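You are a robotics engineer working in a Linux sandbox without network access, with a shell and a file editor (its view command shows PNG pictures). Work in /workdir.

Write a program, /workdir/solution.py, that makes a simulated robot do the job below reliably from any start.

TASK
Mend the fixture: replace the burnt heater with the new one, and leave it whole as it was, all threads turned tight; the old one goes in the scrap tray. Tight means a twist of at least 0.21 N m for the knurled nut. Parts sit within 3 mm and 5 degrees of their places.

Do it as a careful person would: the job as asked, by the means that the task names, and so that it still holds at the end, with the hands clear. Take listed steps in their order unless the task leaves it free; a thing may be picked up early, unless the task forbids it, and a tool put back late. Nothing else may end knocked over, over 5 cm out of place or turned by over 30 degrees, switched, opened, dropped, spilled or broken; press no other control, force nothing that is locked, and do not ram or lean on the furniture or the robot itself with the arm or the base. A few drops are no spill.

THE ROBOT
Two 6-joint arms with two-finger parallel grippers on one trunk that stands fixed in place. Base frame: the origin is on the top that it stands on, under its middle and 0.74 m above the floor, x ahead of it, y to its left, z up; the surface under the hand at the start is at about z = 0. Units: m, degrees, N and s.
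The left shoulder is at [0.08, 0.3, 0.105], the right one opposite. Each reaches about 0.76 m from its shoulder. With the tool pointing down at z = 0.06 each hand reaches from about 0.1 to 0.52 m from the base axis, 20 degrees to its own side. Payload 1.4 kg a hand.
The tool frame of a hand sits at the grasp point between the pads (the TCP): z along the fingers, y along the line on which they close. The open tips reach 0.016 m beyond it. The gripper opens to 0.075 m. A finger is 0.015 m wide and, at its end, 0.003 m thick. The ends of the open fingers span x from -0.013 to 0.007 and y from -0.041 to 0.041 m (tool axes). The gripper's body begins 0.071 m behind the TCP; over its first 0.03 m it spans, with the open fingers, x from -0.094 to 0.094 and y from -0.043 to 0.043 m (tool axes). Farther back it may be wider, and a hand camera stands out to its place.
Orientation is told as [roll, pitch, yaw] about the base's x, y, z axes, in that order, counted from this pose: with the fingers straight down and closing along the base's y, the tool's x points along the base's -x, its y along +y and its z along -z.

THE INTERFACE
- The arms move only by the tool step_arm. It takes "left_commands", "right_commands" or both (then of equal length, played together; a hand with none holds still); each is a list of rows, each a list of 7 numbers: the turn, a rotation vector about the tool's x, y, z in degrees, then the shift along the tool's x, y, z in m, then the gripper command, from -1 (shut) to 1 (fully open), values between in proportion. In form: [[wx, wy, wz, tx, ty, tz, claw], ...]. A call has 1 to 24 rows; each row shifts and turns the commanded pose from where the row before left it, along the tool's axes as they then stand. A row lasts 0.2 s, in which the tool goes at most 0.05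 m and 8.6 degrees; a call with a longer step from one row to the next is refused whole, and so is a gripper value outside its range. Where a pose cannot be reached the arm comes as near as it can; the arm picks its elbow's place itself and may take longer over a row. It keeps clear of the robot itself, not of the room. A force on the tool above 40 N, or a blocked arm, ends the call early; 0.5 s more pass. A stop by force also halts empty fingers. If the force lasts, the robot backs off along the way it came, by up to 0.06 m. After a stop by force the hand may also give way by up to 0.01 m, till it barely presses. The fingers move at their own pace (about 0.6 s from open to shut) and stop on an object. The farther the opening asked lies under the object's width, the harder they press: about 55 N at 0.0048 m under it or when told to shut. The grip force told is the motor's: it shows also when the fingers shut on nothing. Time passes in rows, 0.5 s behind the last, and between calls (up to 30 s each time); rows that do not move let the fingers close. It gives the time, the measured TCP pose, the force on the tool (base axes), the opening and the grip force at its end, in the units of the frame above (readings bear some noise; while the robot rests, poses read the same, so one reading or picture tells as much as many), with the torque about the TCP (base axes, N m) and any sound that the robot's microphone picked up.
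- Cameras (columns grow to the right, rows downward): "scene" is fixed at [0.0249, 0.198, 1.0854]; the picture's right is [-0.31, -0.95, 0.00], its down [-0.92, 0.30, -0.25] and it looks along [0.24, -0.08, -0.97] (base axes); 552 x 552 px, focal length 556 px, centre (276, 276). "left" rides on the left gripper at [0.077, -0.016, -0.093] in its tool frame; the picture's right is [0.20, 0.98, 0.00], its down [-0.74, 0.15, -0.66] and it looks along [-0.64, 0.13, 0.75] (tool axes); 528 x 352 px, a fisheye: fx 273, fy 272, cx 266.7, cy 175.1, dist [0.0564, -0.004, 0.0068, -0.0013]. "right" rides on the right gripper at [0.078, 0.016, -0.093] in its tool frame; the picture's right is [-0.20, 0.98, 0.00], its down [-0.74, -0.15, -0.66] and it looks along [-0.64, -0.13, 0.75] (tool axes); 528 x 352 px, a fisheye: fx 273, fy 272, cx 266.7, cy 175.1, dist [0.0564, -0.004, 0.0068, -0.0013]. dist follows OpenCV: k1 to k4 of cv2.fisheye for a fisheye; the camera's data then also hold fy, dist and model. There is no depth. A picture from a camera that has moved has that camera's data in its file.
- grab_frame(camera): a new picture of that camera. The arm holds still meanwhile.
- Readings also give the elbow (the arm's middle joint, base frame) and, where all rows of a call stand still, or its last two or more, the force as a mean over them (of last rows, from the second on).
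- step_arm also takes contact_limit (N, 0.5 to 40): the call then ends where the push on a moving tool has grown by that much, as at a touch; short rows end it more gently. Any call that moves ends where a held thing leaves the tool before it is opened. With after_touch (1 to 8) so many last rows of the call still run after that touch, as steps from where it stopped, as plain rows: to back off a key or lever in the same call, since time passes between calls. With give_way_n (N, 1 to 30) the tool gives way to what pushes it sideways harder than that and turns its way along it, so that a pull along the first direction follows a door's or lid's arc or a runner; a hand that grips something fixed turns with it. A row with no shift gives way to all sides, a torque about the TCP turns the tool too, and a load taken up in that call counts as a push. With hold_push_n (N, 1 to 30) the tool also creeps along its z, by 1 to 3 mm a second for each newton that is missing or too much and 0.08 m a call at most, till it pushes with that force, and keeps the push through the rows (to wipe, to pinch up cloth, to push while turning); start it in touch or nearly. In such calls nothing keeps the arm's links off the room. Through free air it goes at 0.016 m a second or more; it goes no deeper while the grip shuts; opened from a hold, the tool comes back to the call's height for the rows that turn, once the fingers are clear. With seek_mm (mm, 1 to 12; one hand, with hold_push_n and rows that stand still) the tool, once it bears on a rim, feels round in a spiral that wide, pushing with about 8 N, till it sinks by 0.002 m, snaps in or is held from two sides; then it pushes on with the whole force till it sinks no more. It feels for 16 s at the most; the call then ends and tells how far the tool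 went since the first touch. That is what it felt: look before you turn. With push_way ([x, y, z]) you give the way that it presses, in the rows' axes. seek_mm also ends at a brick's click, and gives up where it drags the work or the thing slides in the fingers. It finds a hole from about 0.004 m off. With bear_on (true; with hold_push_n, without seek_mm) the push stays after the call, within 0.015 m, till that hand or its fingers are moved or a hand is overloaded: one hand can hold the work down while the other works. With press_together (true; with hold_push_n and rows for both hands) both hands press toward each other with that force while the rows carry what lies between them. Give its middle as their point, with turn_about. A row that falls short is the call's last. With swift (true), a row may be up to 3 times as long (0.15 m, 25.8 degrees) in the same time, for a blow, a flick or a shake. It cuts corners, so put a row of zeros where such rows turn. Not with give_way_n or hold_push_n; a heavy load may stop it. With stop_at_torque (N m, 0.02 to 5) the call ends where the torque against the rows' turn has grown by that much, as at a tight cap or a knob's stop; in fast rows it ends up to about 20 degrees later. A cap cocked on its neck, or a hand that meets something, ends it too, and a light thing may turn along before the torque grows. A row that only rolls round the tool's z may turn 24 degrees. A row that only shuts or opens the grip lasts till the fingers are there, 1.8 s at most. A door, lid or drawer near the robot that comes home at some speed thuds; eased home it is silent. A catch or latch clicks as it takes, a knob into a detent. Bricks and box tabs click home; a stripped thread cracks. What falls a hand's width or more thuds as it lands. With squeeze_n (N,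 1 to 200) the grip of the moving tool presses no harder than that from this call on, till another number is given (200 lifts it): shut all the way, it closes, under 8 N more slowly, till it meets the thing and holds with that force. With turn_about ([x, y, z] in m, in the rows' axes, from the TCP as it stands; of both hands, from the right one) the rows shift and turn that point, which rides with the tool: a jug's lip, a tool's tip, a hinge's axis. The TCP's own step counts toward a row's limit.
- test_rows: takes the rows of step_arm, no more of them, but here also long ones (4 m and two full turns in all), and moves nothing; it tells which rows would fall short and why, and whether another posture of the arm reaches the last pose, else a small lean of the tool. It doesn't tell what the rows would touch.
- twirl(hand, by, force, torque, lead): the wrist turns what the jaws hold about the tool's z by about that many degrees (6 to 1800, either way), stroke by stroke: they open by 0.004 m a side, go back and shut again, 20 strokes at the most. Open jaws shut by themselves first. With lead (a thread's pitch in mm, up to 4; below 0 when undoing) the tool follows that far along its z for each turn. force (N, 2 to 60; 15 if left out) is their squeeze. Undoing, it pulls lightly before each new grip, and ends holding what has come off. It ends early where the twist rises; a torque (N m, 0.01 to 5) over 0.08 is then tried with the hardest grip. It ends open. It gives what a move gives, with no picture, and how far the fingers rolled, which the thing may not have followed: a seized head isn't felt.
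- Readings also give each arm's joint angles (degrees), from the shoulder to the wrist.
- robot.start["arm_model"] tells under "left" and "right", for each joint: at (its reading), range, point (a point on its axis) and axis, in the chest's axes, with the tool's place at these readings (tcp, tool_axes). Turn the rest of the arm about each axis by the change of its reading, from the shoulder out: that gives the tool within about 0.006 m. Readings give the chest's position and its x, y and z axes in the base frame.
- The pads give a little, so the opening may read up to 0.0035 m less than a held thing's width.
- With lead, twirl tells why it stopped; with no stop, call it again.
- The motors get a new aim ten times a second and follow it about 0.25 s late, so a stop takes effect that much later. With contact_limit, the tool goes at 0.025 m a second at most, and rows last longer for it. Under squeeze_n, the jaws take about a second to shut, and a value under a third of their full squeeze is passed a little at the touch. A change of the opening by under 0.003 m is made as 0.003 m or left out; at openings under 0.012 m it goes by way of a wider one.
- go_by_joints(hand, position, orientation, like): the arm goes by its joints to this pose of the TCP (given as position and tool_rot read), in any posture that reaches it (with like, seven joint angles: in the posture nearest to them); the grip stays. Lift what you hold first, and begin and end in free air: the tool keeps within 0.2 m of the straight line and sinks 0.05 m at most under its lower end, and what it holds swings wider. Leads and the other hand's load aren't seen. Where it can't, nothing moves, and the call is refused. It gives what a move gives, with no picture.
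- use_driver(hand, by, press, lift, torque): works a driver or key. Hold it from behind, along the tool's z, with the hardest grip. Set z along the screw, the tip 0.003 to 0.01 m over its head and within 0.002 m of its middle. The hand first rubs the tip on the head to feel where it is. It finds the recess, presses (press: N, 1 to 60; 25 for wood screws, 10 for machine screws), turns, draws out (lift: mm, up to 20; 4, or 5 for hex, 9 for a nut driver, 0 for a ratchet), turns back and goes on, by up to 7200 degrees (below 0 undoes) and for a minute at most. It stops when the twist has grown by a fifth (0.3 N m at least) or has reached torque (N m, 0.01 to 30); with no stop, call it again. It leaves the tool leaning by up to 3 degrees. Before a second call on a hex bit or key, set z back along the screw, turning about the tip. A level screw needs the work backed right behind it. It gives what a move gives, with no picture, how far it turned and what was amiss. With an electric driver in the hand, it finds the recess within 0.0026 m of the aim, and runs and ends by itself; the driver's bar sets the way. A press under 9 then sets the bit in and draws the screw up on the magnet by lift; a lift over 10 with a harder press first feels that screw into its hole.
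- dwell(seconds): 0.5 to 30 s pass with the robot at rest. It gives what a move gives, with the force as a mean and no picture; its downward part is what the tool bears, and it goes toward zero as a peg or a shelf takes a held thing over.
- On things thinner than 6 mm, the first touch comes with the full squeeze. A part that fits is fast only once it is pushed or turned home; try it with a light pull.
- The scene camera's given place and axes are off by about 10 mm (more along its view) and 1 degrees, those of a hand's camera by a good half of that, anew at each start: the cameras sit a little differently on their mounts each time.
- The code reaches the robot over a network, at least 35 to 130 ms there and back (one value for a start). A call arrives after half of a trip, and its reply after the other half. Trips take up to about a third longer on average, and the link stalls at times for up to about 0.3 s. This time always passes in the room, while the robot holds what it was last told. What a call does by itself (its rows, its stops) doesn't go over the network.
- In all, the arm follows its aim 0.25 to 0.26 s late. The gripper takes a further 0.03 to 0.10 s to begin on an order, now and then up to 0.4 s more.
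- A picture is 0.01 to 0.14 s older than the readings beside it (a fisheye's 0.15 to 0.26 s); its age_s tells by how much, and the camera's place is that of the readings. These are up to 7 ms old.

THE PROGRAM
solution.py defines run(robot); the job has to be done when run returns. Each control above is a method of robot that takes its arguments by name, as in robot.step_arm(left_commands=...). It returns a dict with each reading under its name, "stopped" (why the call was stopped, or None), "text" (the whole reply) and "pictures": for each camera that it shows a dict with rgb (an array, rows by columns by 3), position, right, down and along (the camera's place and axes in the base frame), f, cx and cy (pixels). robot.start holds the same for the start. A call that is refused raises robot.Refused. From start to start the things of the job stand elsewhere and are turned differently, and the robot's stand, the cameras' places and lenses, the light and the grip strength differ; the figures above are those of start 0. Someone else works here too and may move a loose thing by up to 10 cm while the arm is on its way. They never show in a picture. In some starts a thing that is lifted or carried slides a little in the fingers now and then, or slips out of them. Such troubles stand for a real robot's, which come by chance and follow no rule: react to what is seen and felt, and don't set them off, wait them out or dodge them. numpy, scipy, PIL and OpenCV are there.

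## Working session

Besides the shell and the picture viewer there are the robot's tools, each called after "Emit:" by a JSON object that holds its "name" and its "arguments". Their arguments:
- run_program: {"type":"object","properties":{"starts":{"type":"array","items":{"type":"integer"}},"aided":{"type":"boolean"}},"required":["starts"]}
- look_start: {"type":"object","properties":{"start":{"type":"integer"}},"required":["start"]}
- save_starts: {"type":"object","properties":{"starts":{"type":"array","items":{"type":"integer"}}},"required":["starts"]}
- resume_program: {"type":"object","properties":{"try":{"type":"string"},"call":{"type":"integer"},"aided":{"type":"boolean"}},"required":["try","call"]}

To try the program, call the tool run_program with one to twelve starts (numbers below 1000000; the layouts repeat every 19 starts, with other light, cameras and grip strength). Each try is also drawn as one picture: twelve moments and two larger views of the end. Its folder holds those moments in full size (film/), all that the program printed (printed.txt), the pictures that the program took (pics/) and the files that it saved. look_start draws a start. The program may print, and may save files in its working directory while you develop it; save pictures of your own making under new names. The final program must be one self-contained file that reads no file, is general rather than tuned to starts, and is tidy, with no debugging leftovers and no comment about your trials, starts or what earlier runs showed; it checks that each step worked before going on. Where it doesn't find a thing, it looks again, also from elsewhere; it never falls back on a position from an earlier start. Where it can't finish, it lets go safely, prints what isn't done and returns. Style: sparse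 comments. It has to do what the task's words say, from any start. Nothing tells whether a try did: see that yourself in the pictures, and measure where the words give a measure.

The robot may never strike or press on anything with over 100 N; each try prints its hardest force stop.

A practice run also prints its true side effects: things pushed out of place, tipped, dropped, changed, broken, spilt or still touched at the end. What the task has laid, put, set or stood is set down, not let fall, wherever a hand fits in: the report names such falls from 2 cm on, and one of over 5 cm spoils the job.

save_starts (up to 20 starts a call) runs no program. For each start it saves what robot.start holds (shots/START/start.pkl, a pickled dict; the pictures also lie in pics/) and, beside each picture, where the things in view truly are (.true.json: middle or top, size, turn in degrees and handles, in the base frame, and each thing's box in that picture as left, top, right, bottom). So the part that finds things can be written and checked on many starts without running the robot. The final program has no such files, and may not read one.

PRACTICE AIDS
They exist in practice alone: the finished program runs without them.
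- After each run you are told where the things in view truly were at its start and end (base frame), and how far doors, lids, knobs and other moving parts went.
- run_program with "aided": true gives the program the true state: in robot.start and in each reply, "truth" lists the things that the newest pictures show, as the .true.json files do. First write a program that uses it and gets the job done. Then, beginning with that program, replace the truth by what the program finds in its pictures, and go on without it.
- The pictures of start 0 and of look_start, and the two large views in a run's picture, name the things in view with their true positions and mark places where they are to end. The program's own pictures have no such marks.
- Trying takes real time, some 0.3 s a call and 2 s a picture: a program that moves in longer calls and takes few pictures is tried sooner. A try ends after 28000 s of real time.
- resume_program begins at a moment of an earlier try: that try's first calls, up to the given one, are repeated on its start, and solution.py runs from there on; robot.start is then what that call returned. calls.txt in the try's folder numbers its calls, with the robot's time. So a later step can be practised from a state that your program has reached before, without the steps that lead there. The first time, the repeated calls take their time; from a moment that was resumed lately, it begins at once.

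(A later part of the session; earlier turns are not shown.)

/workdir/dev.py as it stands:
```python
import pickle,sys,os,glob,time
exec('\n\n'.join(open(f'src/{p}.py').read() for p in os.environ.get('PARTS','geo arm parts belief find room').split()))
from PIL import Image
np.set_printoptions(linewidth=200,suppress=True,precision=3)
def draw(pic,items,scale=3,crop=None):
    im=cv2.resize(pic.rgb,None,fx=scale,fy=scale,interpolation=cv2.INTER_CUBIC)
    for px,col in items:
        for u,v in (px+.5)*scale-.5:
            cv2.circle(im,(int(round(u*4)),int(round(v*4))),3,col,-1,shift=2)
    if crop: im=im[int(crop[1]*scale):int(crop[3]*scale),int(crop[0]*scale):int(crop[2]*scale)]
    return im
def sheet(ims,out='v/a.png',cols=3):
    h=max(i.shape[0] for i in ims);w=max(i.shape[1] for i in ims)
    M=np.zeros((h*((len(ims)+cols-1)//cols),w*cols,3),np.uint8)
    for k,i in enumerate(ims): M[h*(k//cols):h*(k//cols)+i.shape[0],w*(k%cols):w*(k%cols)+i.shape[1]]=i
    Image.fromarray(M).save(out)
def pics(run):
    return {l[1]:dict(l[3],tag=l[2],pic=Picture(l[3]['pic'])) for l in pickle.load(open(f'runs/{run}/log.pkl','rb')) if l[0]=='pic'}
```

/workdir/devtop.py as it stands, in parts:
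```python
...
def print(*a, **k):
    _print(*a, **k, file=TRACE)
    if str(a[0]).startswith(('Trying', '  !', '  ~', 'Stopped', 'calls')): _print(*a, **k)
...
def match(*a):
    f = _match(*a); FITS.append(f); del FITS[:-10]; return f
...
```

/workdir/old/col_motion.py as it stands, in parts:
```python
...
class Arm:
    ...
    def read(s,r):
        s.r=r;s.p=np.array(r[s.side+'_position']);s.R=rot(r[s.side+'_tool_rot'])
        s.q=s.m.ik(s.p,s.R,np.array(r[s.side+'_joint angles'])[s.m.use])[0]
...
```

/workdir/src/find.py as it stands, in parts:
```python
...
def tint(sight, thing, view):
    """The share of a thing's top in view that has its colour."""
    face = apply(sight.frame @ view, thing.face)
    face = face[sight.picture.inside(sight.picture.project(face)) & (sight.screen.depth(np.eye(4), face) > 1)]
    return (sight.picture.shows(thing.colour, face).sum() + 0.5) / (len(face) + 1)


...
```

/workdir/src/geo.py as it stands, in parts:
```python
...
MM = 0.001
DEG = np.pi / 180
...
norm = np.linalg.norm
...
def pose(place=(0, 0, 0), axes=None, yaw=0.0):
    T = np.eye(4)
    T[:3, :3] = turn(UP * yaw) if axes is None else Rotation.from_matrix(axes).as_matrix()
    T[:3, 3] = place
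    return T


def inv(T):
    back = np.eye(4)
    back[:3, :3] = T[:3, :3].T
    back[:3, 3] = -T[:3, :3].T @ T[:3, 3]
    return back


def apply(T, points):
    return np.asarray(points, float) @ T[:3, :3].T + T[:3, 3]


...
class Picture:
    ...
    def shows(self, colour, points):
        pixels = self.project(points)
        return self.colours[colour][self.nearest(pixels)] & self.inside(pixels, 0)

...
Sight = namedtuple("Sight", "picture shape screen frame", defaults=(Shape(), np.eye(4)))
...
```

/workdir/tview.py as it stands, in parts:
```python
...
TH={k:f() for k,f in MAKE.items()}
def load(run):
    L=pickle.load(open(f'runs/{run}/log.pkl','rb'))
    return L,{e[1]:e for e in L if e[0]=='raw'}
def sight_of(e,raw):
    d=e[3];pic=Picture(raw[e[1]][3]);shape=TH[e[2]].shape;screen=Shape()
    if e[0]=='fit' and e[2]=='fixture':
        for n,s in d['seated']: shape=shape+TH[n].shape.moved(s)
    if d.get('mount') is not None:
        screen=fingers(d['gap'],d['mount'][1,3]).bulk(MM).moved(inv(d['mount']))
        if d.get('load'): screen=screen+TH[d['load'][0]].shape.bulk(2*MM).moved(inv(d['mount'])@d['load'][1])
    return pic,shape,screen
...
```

```bash
cd /workdir && sed -n 45,58p runs/026_start77/trace.txt | cut -c1-220; sed -n 94,107p runs/026_start77/trace.txt | cut -c1-220; sed -n 362,462p runs/026_start77/trace.txt | cut -c1-220; cat tview.py tzoom.py
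```

```text
    85 contact move err [-0.5  0.9 -0.3] [0.3 0.1 0.2] z 129.2
    86 contact move err [-1.   0.4 -0.6] [0.1 0.1 0.1] z 151.3
    88 hold 0.37 0.36/70 [ 0.5  0.2 21.2] slid [ 0.5  0.2 -0.9] [ 0.1 -0.5  0. ]
    88 l fixture seen 0.57/290 d [ 0.4 -1.1  0.9] [-0.4 -0.  -0. ] at [-77.8   1.7 160.1] v 0.8
    89 s fixture seen 0.54/375 d [-0.9  0.6 -1.2] [-0.  -0.1  0. ] at [ -62.4  434.8 1017.3] 
89 177s SET DOWN nut [210. 150.   0.] -75
    92 hold 0.39 0.39/69 [ 0.3  0.1 21.3] slid [-0.2 -0.2  0.1] [0.1 0.4 0. ]
    92 l fixture seen 0.50/417 d [ 0.5 -0.6 -0.1] [ 0.  -0.1  0.1] at [  1.9 136.4  50.5] v 0.8
    93 settled in 0 [ 0.3  0.1 -0. ] [ 0.1  0.1 -0.2]
    94 contact move err [-0.2  0.8  4.9] [ 0.2  0.1 -0.2] z 22.2
94 190s LET GO nut
    99 l fixture seen 0.50/370 d [-0.7  0.4 -0.3] [ 0.1  0.1 -0.1] at [  3.3 136.7  53. ] v 0.7
    99 l nut seen 0.55/69 d [-0.9  0.2 -0.1] [ 0.  -0.  -0.2] at [-0.6 -0.3 52.9] v 0.6
STEP 2 take off the nut
    165 contact move err [-0.3  0.  -1.3] [0.  0.2 0.4] z 127.6
    166 contact move err [-0.3 -0.1 -2.2] [0.  0.4 0.1] z 148.0
    168 hold 0.49 0.50/69 [ 0.8  0.2 21.6] slid [ 0.8  0.2 -0.3] [-0.   0.6  0. ]
    168 l fixture seen 0.56/231 d [ 0.7 -1.2 -0.3] [0.  0.  0.1] at [ 82.1   0.3 156.6] v 0.8
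    169 s fixture seen 0.69/370 d [ 0.  -0.3 -0.9] [-0. -0. -0.] at [ -62.4  434.4 1016.4] 
169 348s SET DOWN nut [300. 330.   0.] 15
    172 hold 0.41 0.42/68 [ 0.9  0.1 21.5] slid [ 0.1 -0.1 -0.1] [ 0.   0.2 -0. ]
    172 l fixture seen 0.65/319 d [-0.6  0.5 -0.5] [ 0.1  0.1 -0.1] at [181.6  44.1  51.7] v 0.8
    173 settled in 0 [1.3 0.5 0. ] [ 0.1 -0.1 -0.1]
    174 contact move err [-0.9  0.1  3.9] [ 0.1  0.2 -0. ] z 21.5
174 359s LET GO nut
    179 l fixture seen 0.65/316 d [-0.2 -0.  -0.2] [ 0.  0. -0.] at [180.9  45.9  50.9] v 0.8
    179 l nut seen 0.57/71 d [ 0.5  0.1 -0. ] [-0.  -0.  -0.3] at [ 0.6 -0.2 50.9] v 0.6
STEP 3 take off the load bar
STEP 10 screw on a nut
561 1004s TAKE nut left
    564 l fixture seen 0.59/377 d [-0.4 -0.2 -0.1] [-0.  -0.1 -0.3] at [180.2  48.6 160. ] v 1.0
    564 l nut seen 0.67/40 d [ 0.  -0.1  0. ] [ 0. -0.  0.] at [ -2.2  -0.2 160. ] v 0.9
    566 l fixture seen 0.64/331 d [-0.  -0.1  0.6] [-0.1 -0.1  0. ] at [180.4  47.8  52.5] v 0.8
    566 l nut NOT SEEN 0.00/70 d [0. 0. 0.] [0. 0. 0.] at [-1.4 -0.3 52.5] v 3.0
    566 l search nut (array([379.7, 352.4]), 16)
Trying again: the nut wasn't where expected
568 1016s TAKE nut left
    570 l fixture seen 0.62/348 d [ 0.4 -0.1  0.3] [-0.1 -0.1  0.1] at [202.1 -32.9 160.9] v 1.0
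    570 l nut seen 0.66/40 d [-0.2 -0.4 -0. ] [-0.   0.  -0.2] at [ -0.8   1.2 160.9] v 1.0
    572 l fixture seen 0.62/178 d [0.6 0.9 0.2] [ 0.1 -0.   0.1] at [200.8 -33.4  52.3] v 0.9
    572 l nut seen 0.49/70 d [ 0.2 -0.3 -0.2] [-0.   0.  -0.4] at [-0.4 -0.5 52.1] v 0.7
    573 settled in 0 [-0.3 -0.5 -0.5] [-0.   0.1 -0.7]
    575 l fixture seen 0.62/136 d [-0.3  0.4  0. ] [ 0.1  0.1 -0.2] at [200.7 -33.4  21.3] v 0.9
    575 l nut NOT SEEN 0.34/87 d [0. 0. 0.] [0. 0. 0.] at [-0.5 -0.5 21.3] v 3.0
    575 l search nut NONE
    578 l fixture seen 0.71/97 d [ 0.1 -0.2  0.1] [-0.1 -0.1 -0. ] at [200.7 -35.1 160.3] v 1.2
    578 l search nut (array([379.5, 352.8]), 17)
Trying again: the nut wasn't where expected
579 1031s TAKE nut left
    581 l fixture seen 0.61/343 d [0.3 0.  0. ] [-0.  -0.1  0.1] at [202.  -34.2 158.8] v 1.0
    581 l nut seen 0.66/40 d [-0.4  0.1 -0. ] [-0.   0.   0.2] at [  0.5   0.7 158.8] v 0.9
    583 l fixture seen 0.61/172 d [0.6 0.8 0.2] [ 0.1 -0.1  0. ] at [201.8 -33.3  53.1] v 0.9
    583 l nut seen 0.56/69 d [ 0.1 -0.3 -0.3] [-0.1  0.   0.4] at [-0.3  0.4 52.8] v 0.7
    585 settled in 1 [-0.6 -0.7 -0.5] [-0.3 -0.1  0.2]
    587 l fixture seen 0.60/137 d [ 0.2  0.3 -0.1] [ 0.   0.1 -0.1] at [201.  -33.2  22.4] v 0.9
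    587 l nut NOT SEEN 0.32/86 d [0. 0. 0.] [0. 0. 0.] at [-0.6 -0.3 22.4] v 3.0
    587 l search nut NONE
    590 l fixture seen 0.73/106 d [-0.3 -0.   0.3] [-0.  -0.  -0.1] at [200.3 -34.1 160.7] v 1.2
    590 l search nut (array([379.6, 352.8]), 16)
Trying again: the nut wasn't where expected
591 1048s TAKE nut left
    593 l fixture seen 0.61/346 d [ 0.3 -0.2  0.2] [-0.1 -0.1  0.2] at [202.  -33.4 158.4] v 1.0
    593 l nut seen 0.66/40 d [-0.4  0.1 -0. ] [-0.  0.  0.] at [ -0.4   0.8 158.4] v 0.9
    595 l fixture seen 0.62/179 d [0.7 0.6 0.3] [ 0.1 -0.   0.1] at [200.8 -33.1  52.3] v 0.9
    595 l nut seen 0.48/70 d [ 0.4 -0.1 -0.2] [-0.   0.   0.2] at [-0.6 -0.4 52.1] v 0.7
    598 settled in 2 [-0.2  0.2 -1.8] [ 0.3 -0.1 -0.1]
    600 l fixture seen 0.63/140 d [-0.4  0.3 -0.2] [ 0.1  0.1 -0.1] at [201.3 -33.2  24.3] v 0.9
    600 l nut NOT SEEN 0.33/85 d [0. 0. 0.] [0. 0. 0.] at [-0.3  0.1 24.3] v 3.0
    600 l search nut NONE
    603 l fixture seen 0.72/106 d [ 0.  -0.4  0.2] [-0.1 -0.1 -0. ] at [201.  -34.  160.3] v 1.2
    603 l search nut (array([379.7, 352.9]), 16)
Trying again: the nut wasn't where expected
604 1066s TAKE nut left
    606 l fixture seen 0.61/345 d [ 0.6  0.  -0.2] [ 0.  -0.1  0.2] at [202.1 -34.2 158.1] v 1.0
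    606 l nut seen 0.66/40 d [-0.3  0.2 -0. ] [-0.   0.   0.4] at [  0.5   0.8 158.1] v 0.9
    608 l fixture seen 0.63/183 d [0.4 0.7 0.4] [0.1 0.  0. ] at [201.7 -32.8  52.7] v 0.9
    608 l nut seen 0.49/72 d [ 0.2 -0.2 -0.2] [-0.   0.  -1.5] at [-0.7  0.5 52.5] v 0.7
    610 settled in 1 [-0.5  0.2 -0.2] [ 0.1 -0.3 -0.3]
    612 l fixture seen 0.66/135 d [ 0.2  0.2 -0.1] [ 0.   0.  -0.1] at [200.9 -34.4  22.7] v 0.9
    612 l nut NOT SEEN 0.34/86 d [0. 0. 0.] [0. 0. 0.] at [ 0.7 -0.7 22.7] v 3.0
    612 l search nut NONE
    615 l fixture seen 0.74/96 d [-0.  -0.2  0.1] [-0.1 -0.  -0. ] at [200.  -36.6 159. ] v 1.2
    615 l search nut (array([379.6, 352.7]), 17)
Trying again: the nut wasn't where expected
616 1082s TAKE nut left
    618 l fixture seen 0.61/346 d [ 0.1 -0.3 -0. ] [-0.1 -0.1  0.1] at [200.6 -33.7 157.7] v 1.0
    618 l nut seen 0.76/40 d [-0.5  0.1  0. ] [0.  0.  0.3] at [ -0.5  -0.5 157.7] v 0.9
    620 l fixture seen 0.62/173 d [0.5 0.8 0.3] [ 0.1 -0.   0.1] at [200.9 -33.   53.1] v 0.9
    620 l nut seen 0.50/71 d [ 0.4 -0.3 -0.2] [-0.   0.  -1.8] at [-0.7 -0.4 52.8] v 0.7
    622 settled in 1 [ 0.4 -0.1  0.4] [ 0.4 -0.3 -0.4]
    624 l fixture seen 0.60/133 d [-0.2  0.3 -0.1] [ 0.1  0.1 -0.2] at [200.8 -32.8  22.1] v 0.9
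    624 l nut NOT SEEN 0.29/87 d [0. 0. 0.] [0. 0. 0.] at [-0.9 -0.4 22.1] v 3.0
    624 l search nut NONE
    627 l fixture seen 0.72/95 d [ 0.  -0.3  0.3] [-0.1 -0.   0. ] at [200.9 -34.7 160.4] v 1.2
    627 l search nut (array([379.6, 352.8]), 19)
Trying again: the nut wasn't where expected
628 1099s TAKE nut left
    630 l fixture seen 0.60/336 d [ 0.2  0.1 -0.1] [ 0.1 -0.1  0.1] at [201.7 -31.5 158.7] v 1.0
    630 l nut seen 0.76/40 d [-0.5  0.1  0. ] [0.  0.  0.3] at [ -2.4   1.3 158.7] v 1.0
    632 l fixture seen 0.60/159 d [ 0.2  0.5 -0. ] [ 0.1 -0.  -0. ] at [201.7 -34.3  53.2] v 0.9
    632 l nut seen 0.53/71 d [ 0.6 -0.3 -0.2] [-0.   0.  -1.5] at [ 1.  0. 53.] v 0.7
    634 settled in 1 [ 0.1  0.1 -1.4] [0.5 0.2 0.1]
    636 l fixture seen 0.64/131 d [-0.   0.3  0. ] [ 0.1  0.1 -0. ] at [200.9 -34.1  23.4] v 0.9
    636 l nut NOT SEEN 0.32/86 d [0. 0. 0.] [0. 0. 0.] at [ 0.5 -0.7 23.4] v 3.0
    636 l search nut NONE
    639 l fixture seen 0.73/88 d [-0.   0.1  0.1] [ 0.  -0.1 -0. ] at [202.1 -36.2 159.5] v 1.2
    639 l search nut (array([379.7, 352.8]), 21)
Trying again: the nut wasn't where expected
640 1116s TAKE nut left
    642 l fixture seen 0.60/334 d [ 0.1 -0.5 -0. ] [-0.1 -0.1  0.1] at [201.4 -33.  158.8] v 1.0
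    642 l nut seen 0.74/40 d [-0.3 -0.1 -0. ] [-0.   0.   0.3] at [ -1.    0.4 158.8] v 0.9
    644 l fixture seen 0.63/157 d [0.2 0.6 0.2] [0.1 0.  0. ] at [201.6 -33.   53.9] v 0.9
    644 l nut seen 0.54/69 d [ 0.3 -0.1 -0.2] [-0.   0.   0.4] at [-0.5  0.4 53.7] v 0.7
    645 settled in 0 [-0.7 -0.4  0.5] [-0.1 -0.1  0.5]
    647 l fixture seen 0.65/130 d [0.2 0.2 0.1] [ 0.   0.1 -0. ] at [201.4 -33.5  22. ] v 0.9
    647 l nut seen 0.35/86 d [ 0.3 -0.1 -0.2] [-0.1  0.  -0.2] at [ 0.1 -0.2 21.7] v 0.6
    647 settled in 0 [ 0.2 -0.1 -0.3] [-0.2  0.  -0.1]
    650 contact move err [ 0.4  0.  -2.2] [-0.1  0.4 -0. ] z 31.3
    652 hold 0.35 0.35/70 [ 0.2  0.1 21.4] slid [ 0.1  0.1 -0.1] [ 0.   0.4 -0. ]
    652 l fixture seen 0.65/138 d [ 0.2 -0.  -0.3] [ 0.  -0.  -0.1] at [201.6 -33.9  39.1] v 0.9
652 1131s INSERT nut
    655 hold 0.44 0.44/70 [ 0.3  0.2 21.4] slid [ 0.1  0.1 -0.1] [0.1 0.1 0. ]
    655 l fixture seen 0.57/179 d [ 0.4 -0.2  0.4] [-0.1 -0.2  0. ] at [ 80.3   0.9 160. ] v 0.8
    656 settled in 1 [-0.5 -0.5  0.2] [-0.4 -0.2  0.1]
    658 hold 0.40 0.40/70 [ 0.4  0.1 21.3] slid [ 0.1  0.1 -0.1] [0.1 0.3 0. ]
    658 l fixture seen 0.63/183 d [-0.2 -0.2 -0.2] [ 0.  -0.1  0. ] at [ 80.6   0.  130.2] v 0.7
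    663 settled in 4 [-0.3  0.   0.2] [ 0.2 -0.2 -0.8]
    664 hold 0.39 0.39/70 [ 0.4  0.2 21.3] slid [ 0.2  0.1 -0.2] [0.1 0.2 0. ]
    664 l fixture seen 0.68/177 d [-0.1 -0.2  0.2] [-0. -0. -0.] at [ 80.2   0.7 121.4] v 0.7
import os
os.environ['PARTS']='geo arm parts belief find room cell'
exec(open('dev.py').read())
MAKE={'nut':lambda:make_nut(0),'load bar':make_bar,'heat sink':make_sink,'burnt heater':lambda:make_heater('b','dark'),'new heater':lambda:make_heater('n','copper'),'tray':make_tray,'fixture':make_fixture}
TH={k:f() for k,f in MAKE.items()}
def load(run):
    L=pickle.load(open(f'runs/{run}/log.pkl','rb'))
    return L,{e[1]:e for e in L if e[0]=='raw'}
def sight_of(e,raw):
    d=e[3];pic=Picture(raw[e[1]][3]);shape=TH[e[2]].shape;screen=Shape()
    if e[0]=='fit' and e[2]=='fixture':
        for n,s in d['seated']: shape=shape+TH[n].shape.moved(s)
    if d.get('mount') is not None:
        screen=fingers(d['gap'],d['mount'][1,3]).bulk(MM).moved(inv(d['mount']))
        if d.get('load'): screen=screen+TH[d['load'][0]].shape.bulk(2*MM).moved(inv(d['mount'])@d['load'][1])
    return pic,shape,screen
def overlay(sight,view,scale=2):
    pic,shape,screen=sight
    i=shape.showing(pic,view,screen)
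    px,nm,w=pic.outline(apply(view,shape.points[i]),shape.steps[i]@view[:3,:3].T)
    o,s=pic.edges_near(px,nm,2);f=(s*np.exp(-.5*o**2)).max(1)
    return draw(pic,[(px[f>.35],(0,255,0)),(px[f<=.35],(255,0,0))],scale)
if __name__=='__main__':
    ims=[]
    for a in sys.argv[1:]:
        run,call,name=a.split(':');L,raw=load(run)
        if name=='raw': ims.append(cv2.resize(raw[int(call)][3]['rgb'],None,fx=2,fy=2,interpolation=cv2.INTER_CUBIC));continue
        e=[e for e in L if e[0] in('fit','hold') and e[1]==int(call) and name in e[2]][-1]
        ims.append(overlay(sight_of(e,raw),e[3]['view']))
    sheet(ims,cols=2)
exec(open('tview.py').read().split("if __name__")[0])
ims=[];C={}
for a in sys.argv[1:]:
    run,call,name=a.split(':')
    if run not in C: C[run]=load(run)
    L,raw=C[run]
    e=[e for e in L if e[0] in('fit','hold') and e[1]==int(call) and name in e[2]][-1]
    s=sight_of(e,raw);v=e[3]['view'];im=overlay(s,v,4)
    c=s[0].project(apply(v,UP*TH[e[2]].size[2]/2))*4
    x,y=np.clip(c-220,0,np.array(im.shape[1::-1])-440).astype(int)
    ims.append(im[y:y+440,x:x+440])
sheet(ims,cols=4)
```

```bash
cd /workdir && python3 tview.py 026_start77:575:nut 026_start77:575:raw && ls -la v/a.png
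```

```text
-rw-r--r-- 1 agent agent 546359 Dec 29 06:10 v/a.png
```

View /workdir/v/a.png

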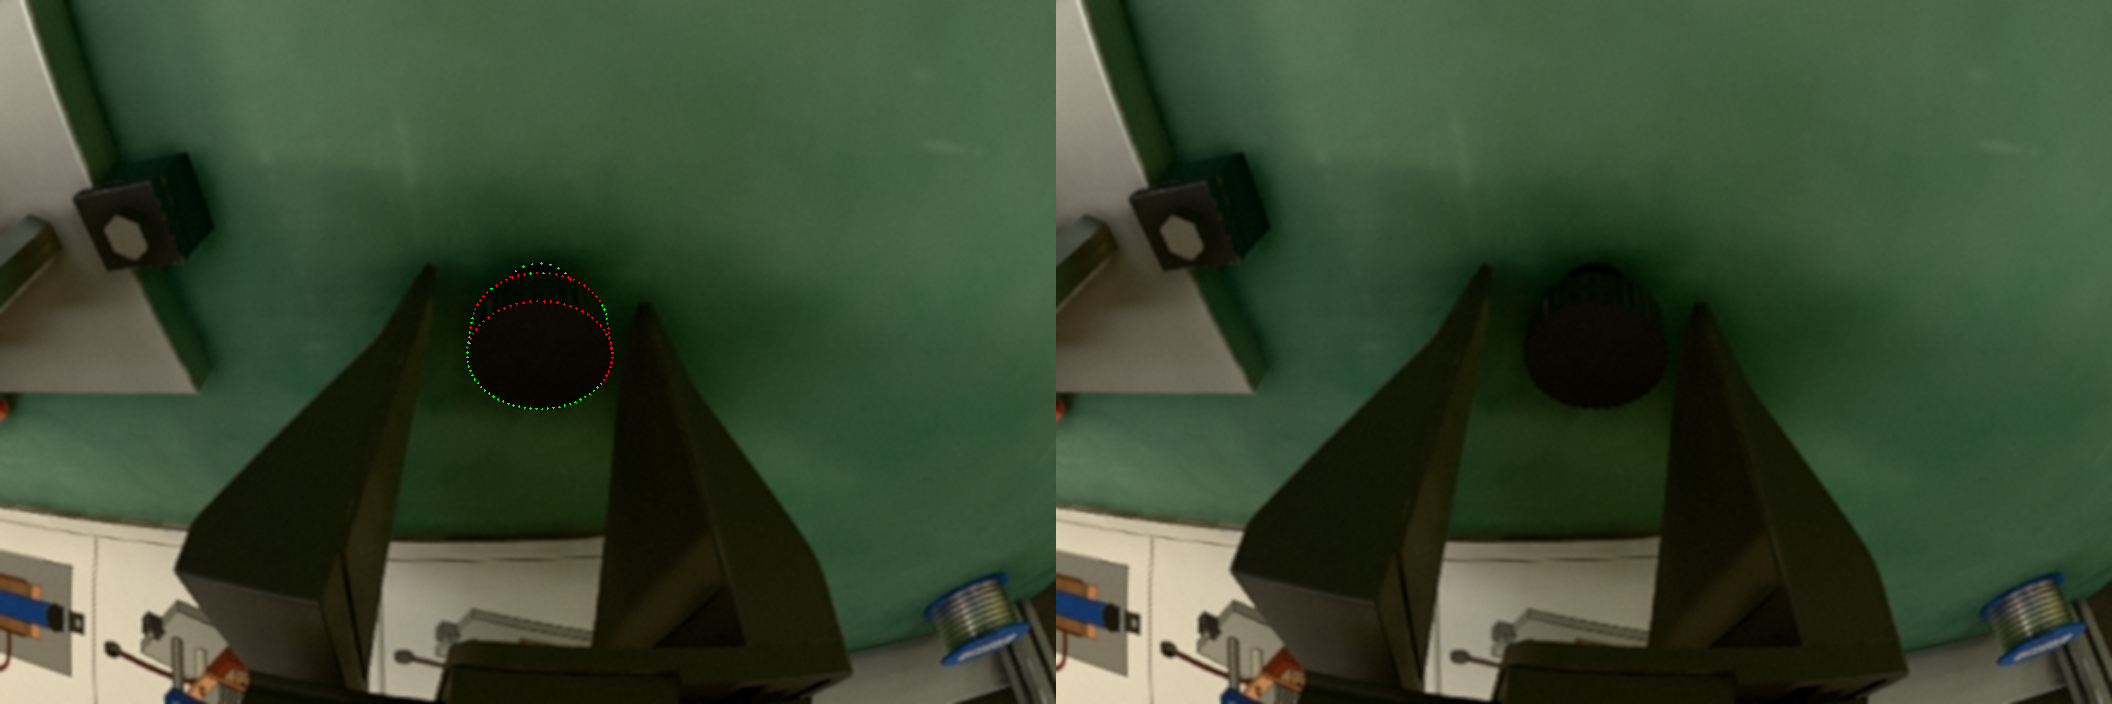

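```bash
cd /workdir && cat dev.py; cat tnull.py; for r in 016 017 021 026; do cat runs/${r}_start*/trace.txt; done | grep -E "^ +[0-9]+ [lr] (nut|load bar|heat sink|burnt heater|new heater|tray) (seen|NOT SEEN)" > /tmp/obs.txt; python3 - <<'E'
import re,collections,numpy as np
D=collections.defaultdict(list)
for l in open('/tmp/obs.txt'):
    m=re.match(r' +\d+ [lr] (.+?) (seen|NOT SEEN) ([\d.]+)/(\d+)',l)
    D[(m[1],m[2])].append(float(m[3]))
for k,v in sorted(D.items()):
    v=np.sort(v);print(k,len(v),v[:12] if k[1]=='seen' else v)
E
```

```text
import pickle,sys,os,glob,time
exec('\n\n'.join(open(f'src/{p}.py').read() for p in os.environ.get('PARTS','geo arm parts belief find room').split()))
from PIL import Image
np.set_printoptions(linewidth=200,suppress=True,precision=3)
def draw(pic,items,scale=3,crop=None):
    im=cv2.resize(pic.rgb,None,fx=scale,fy=scale,interpolation=cv2.INTER_CUBIC)
    for px,col in items:
        for u,v in (px+.5)*scale-.5:
            cv2.circle(im,(int(round(u*4)),int(round(v*4))),3,col,-1,shift=2)
    if crop: im=im[int(crop[1]*scale):int(crop[3]*scale),int(crop[0]*scale):int(crop[2]*scale)]
    return im
def sheet(ims,out='v/a.png',cols=3):
    h=max(i.shape[0] for i in ims);w=max(i.shape[1] for i in ims)
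    M=np.zeros((h*((len(ims)+cols-1)//cols),w*cols,3),np.uint8)
    for k,i in enumerate(ims): M[h*(k//cols):h*(k//cols)+i.shape[0],w*(k%cols):w*(k%cols)+i.shape[1]]=i
    Image.fromarray(M).save(out)
def pics(run):
    return {l[1]:dict(l[3],tag=l[2],pic=Picture(l[3]['pic'])) for l in pickle.load(open(f'runs/{run}/log.pkl','rb')) if l[0]=='pic'}
import sys,collections
runs=sys.argv[1:];sys.argv=sys.argv[:1]
src=open('tview.py').read().split("if __name__")[0];exec(src)
rng=np.random.default_rng(0);N=collections.defaultdict(list);P=collections.defaultdict(list)
for run in runs:
    L,raw=load(run)
    for e in L:
        if e[0] not in('fit','hold') or raw[e[1]][2]=='scene' or e[3]['found']<.3: continue
        if e[2]=='fixture' and rng.random()>.25: continue
        s=sight_of(e,raw);v=e[3]['view'];key=(e[2],e[0])
        slack=np.diag(np.square([2*MM,2*MM,1*MM,.3*DEG,.3*DEG,2*DEG])) if e[2]!='fixture' else spread(1,.3)
        f=match([s],v,slack)
        if f.length<(60 if e[2]=='fixture' else 15): continue
        bare=lambda f:s[0].shows('bare',apply(f.view,TH[e[2]].core)).sum()/max(1,s[0].inside(s[0].project(apply(f.view,TH[e[2]].core))).sum())
        P[key].append((f.found,bare(f)))
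        for k in range(2):
            a=rng.random()*6.28;r=rng.uniform(12,30)*MM
            g=match([s],v@pose([r*np.cos(a),r*np.sin(a),0]),slack)
            if norm((inv(v)@g.view)[:3,3])>.004 and g.length>(60 if e[2]=='fixture' else 15): N[key].append((g.found,bare(g),norm((inv(v)@g.view)[:3,3])))
for k in sorted(P):
    p,n=np.array(P[k]),np.array(N[k]);print(k,len(p),'true found',np.percentile(p[:,0],[0,10,50]).round(2),'bare',np.percentile(p[:,1],[50,90,100]).round(2),'null passing',[tuple(x.round(3).tolist()) for x in n if x[0]>.3 and x[1]<.08],'of',len(n))
('burnt heater', 'NOT SEEN') 3 [0. 0. 0.]
('burnt heater', 'seen') 205 [0.41 0.41 0.41 0.41 0.41 0.42 0.42 0.43 0.44 0.44 0.44 0.45]
('heat sink', 'NOT SEEN') 2 [0.   0.18]
('heat sink', 'seen') 186 [0.38 0.41 0.43 0.43 0.43 0.44 0.44 0.44 0.44 0.45 0.45 0.46]
('load bar', 'NOT SEEN') 2 [0.08 0.24]
('load bar', 'seen') 196 [0.44 0.46 0.47 0.5  0.52 0.54 0.56 0.58 0.59 0.61 0.61 0.61]
('new heater', 'NOT SEEN') 4 [0.   0.   0.45 0.53]
('new heater', 'seen') 184 [0.35 0.35 0.36 0.36 0.36 0.37 0.37 0.38 0.38 0.4  0.4  0.41]
('nut', 'NOT SEEN') 8 [0.   0.29 0.32 0.32 0.33 0.34 0.34 0.34]
('nut', 'seen') 385 [0.35 0.35 0.36 0.4  0.4  0.4  0.4  0.41 0.41 0.42 0.43 0.43]
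('tray', 'NOT SEEN') 3 [0.13 0.16 0.2 ]
('tray', 'seen') 94 [0.57 0.58 0.59 0.62 0.65 0.66 0.67 0.67 0.67 0.67 0.68 0.69]
```

```bash
cd /workdir && cat > tnull2.py <<'E'
import sys,collections
runs=sys.argv[1:];sys.argv=sys.argv[:1]
exec(open('tview.py').read().split("if __name__")[0])
rng=np.random.default_rng(0);N=collections.defaultdict(list);P=collections.defaultdict(list)
for run in runs:
    L,raw=load(run)
    for e in L:
        if e[0]!='fit' or e[2]=='fixture' or raw[e[1]][2]=='scene' or e[3]['found']<.28: continue
        s=sight_of(e,raw);v=e[3]['view'];key=e[2];th=TH[key];S=Sight(*s)
        slack=np.diag(np.square([2*MM,2*MM,1*MM,.3*DEG,.3*DEG,2*DEG]))
        def feat(f): return (f.found,s[0].shows('bare',apply(f.view,th.core)).mean(),tint(S,th,f.view))
        f=match([S],v,slack)
        if f.length<15: continue
        P[key].append((*feat(f),run,e[1]))
        for k in range(4):
            a=rng.random()*6.28;r=rng.uniform(*((10,30),(30,100))[k%2])*MM
            g=match([S],v@pose([r*np.cos(a),r*np.sin(a),0]),slack)
            d=norm((inv(v)@g.view)[:3,3])
            if d>.005 and g.length>15: N[key].append((*feat(g),d*1000,run,e[1]))
pickle.dump((P,N),open(f'/tmp/null_{runs[0]}.pkl','wb'))
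E
(python3 tnull2.py $(cd runs; ls -d 021_*) &  python3 tnull2.py $(cd runs; ls -d 026_*); wait); python3 - <<'E'
import pickle,glob,collections,numpy as np
P=collections.defaultdict(list);N=collections.defaultdict(list)
for f in glob.glob('/tmp/null_*.pkl'):
    p,n=pickle.load(open(f,'rb'))
    for k in p:P[k]+=p[k];N[k]+=n[k]
r=lambda x:tuple(round(float(a),2) if not isinstance(a,str) else a for a in x)
for k in P:
    print(k,len(P[k]),len(N[k]))
    print('  true low',[r(x) for x in sorted(P[k],key=lambda x:x[0]*(1+x[2]))[:4]])
    print('  true bare',[r(x) for x in sorted(P[k],key=lambda x:-x[1])[:2]],'tint',[r(x) for x in sorted(P[k],key=lambda x:x[2])[:2]])
    print('  null high',[r(x) for x in sorted([x for x in N[k] if x[1]<.07 and x[2]>.3],key=lambda x:-x[0]*(1+x[2]))[:5]])
E
```

```text
nut 212 762
  true low [(0.29, 0.0, 0.97, '026_start77', 624.0), (0.32, 0.0, 0.97, '026_start77', 636.0), (0.32, 0.0, 0.97, '026_start77', 575.0), (0.33, 0.0, 0.97, '026_start77', 587.0)]
  true bare [(0.68, 0.02, 0.97, '026_start67', 597.0), (0.68, 0.02, 0.97, '026_start69', 478.0)] tint [(0.62, 0.0, 0.97, '026_start65', 104.0), (0.54, 0.0, 0.97, '026_start65', 191.0)]
  null high [(0.41, 0.0, 0.9, 78.96, '026_start74', 413.0), (0.16, 0.03, 0.84, 5.39, '026_start68', 443.0), (0.12, 0.03, 0.41, 98.76, '026_start71', 596.0), (0.09, 0.0, 0.97, 88.13, '026_start76', 454.0), (0.08, 0.05, 0.84, 5.82, '021_start31', 112.0)]
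load bar 103 396
  true low [(0.44, 0.0, 0.59, '021_start60', 371.0), (0.47, 0.0, 0.59, '021_start22', 364.0), (0.56, 0.0, 0.59, '021_start56', 362.0), (0.47, 0.0, 0.97, '026_start70', 385.0)]
  true bare [(0.75, 0.01, 0.97, '021_start40', 436.0), (0.78, 0.0, 0.97, '021_start40', 234.0)] tint [(0.61, 0.0, 0.59, '026_start75', 379.0), (0.47, 0.0, 0.59, '021_start22', 364.0)]
  null high [(0.45, 0.0, 0.97, 8.8, '026_start69', 446.0), (0.45, 0.0, 0.96, 10.59, '021_start31', 414.0), (0.44, 0.0, 0.97, 10.54, '026_start72', 424.0), (0.44, 0.0, 0.96, 11.1, '021_start31', 414.0), (0.42, 0.0, 0.97, 13.59, '026_start71', 473.0)]
heat sink 97 364
  true low [(0.43, 0.0, 0.97, '021_start61', 421.0), (0.43, 0.0, 0.97, '021_start61', 425.0), (0.44, 0.0, 0.97, '026_start77', 394.0), (0.44, 0.0, 0.97, '021_start61', 264.0)]
  true bare [(0.6, 0.0, 0.97, '026_start71', 414.0), (0.64, 0.0, 0.97, '026_start71', 436.0)] tint [(0.68, 0.0, 0.97, '026_start65', 253.0), (0.73, 0.0, 0.97, '026_start65', 332.0)]
  null high [(0.28, 0.07, 0.79, 51.61, '021_start63', 289.0), (0.26, 0.04, 0.75, 80.41, '021_start56', 315.0), (0.18, 0.0, 0.96, 24.86, '026_start67', 418.0), (0.17, 0.0, 0.93, 64.98, '026_start74', 327.0), (0.12, 0.01, 0.94, 47.86, '026_start76', 368.0)]
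tray 48 178
  true low [(0.58, 0.0, 0.97, '021_start56', 262.0), (0.63, 0.0, 0.97, '026_start77', 295.0), (0.67, 0.0, 0.91, '026_start77', 308.0), (0.7, 0.0, 0.91, '021_start56', 275.0)]
  true bare [(0.81, 0.0, 0.96, '026_start65', 273.0), (0.81, 0.0, 0.91, '026_start65', 287.0)] tint [(0.83, 0.0, 0.9, '026_start73', 303.0), (0.84, 0.0, 0.9, '026_start76', 280.0)]
  null high [(0.75, 0.0, 0.9, 7.16, '026_start76', 280.0), (0.69, 0.06, 0.97, 17.58, '021_start62', 333.0), (0.63, 0.0, 0.9, 6.82, '026_start76', 280.0), (0.52, 0.05, 0.96, 13.86, '021_start63', 341.0), (0.49, 0.0, 0.97, 7.77, '026_start77', 295.0)]
burnt heater 100 376
  true low [(0.4, 0.0, 0.97, '021_start63', 326.0), (0.41, 0.0, 0.97, '026_start77', 286.0), (0.41, 0.0, 0.97, '026_start67', 318.0), (0.41, 0.0, 0.97, '021_start66', 334.0)]
  true bare [(0.61, 0.0, 0.97, '026_start65', 284.0), (0.44, 0.0, 0.97, '026_start65', 288.0)] tint [(0.61, 0.0, 0.97, '026_start65', 284.0), (0.44, 0.0, 0.97, '026_start65', 288.0)]
  null high [(0.34, 0.01, 0.97, 6.17, '026_start71', 292.0), (0.32, 0.0, 0.97, 6.67, '026_start72', 309.0), (0.29, 0.0, 0.97, 56.35, '021_start64', 347.0), (0.27, 0.0, 0.97, 56.6, '021_start63', 355.0), (0.27, 0.0, 0.97, 10.72, '026_start73', 300.0)]
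new heater 107 407
  true low [(0.14, 0.0, 0.03, '021_start65', 364.0), (0.14, 0.01, 0.03, '021_start65', 298.0), (0.14, 0.0, 0.03, '021_start65', 316.0), (0.14, 0.0, 0.03, '021_start65', 396.0)]
  true bare [(0.52, 0.07, 0.97, '026_start75', 283.0), (0.59, 0.06, 0.97, '026_start75', 286.0)] tint [(0.32, 0.0, 0.03, '021_start65', 290.0), (0.22, 0.0, 0.03, '021_start65', 292.0)]
  null high [(0.33, 0.0, 0.97, 86.64, '021_start65', 290.0), (0.29, 0.04, 0.97, 5.06, '026_start70', 301.0), (0.29, 0.0, 0.84, 78.31, '021_start65', 392.0), (0.26, 0.0, 0.91, 75.14, '021_start65', 298.0), (0.33, 0.03, 0.47, 19.33, '021_start22', 291.0)]
```

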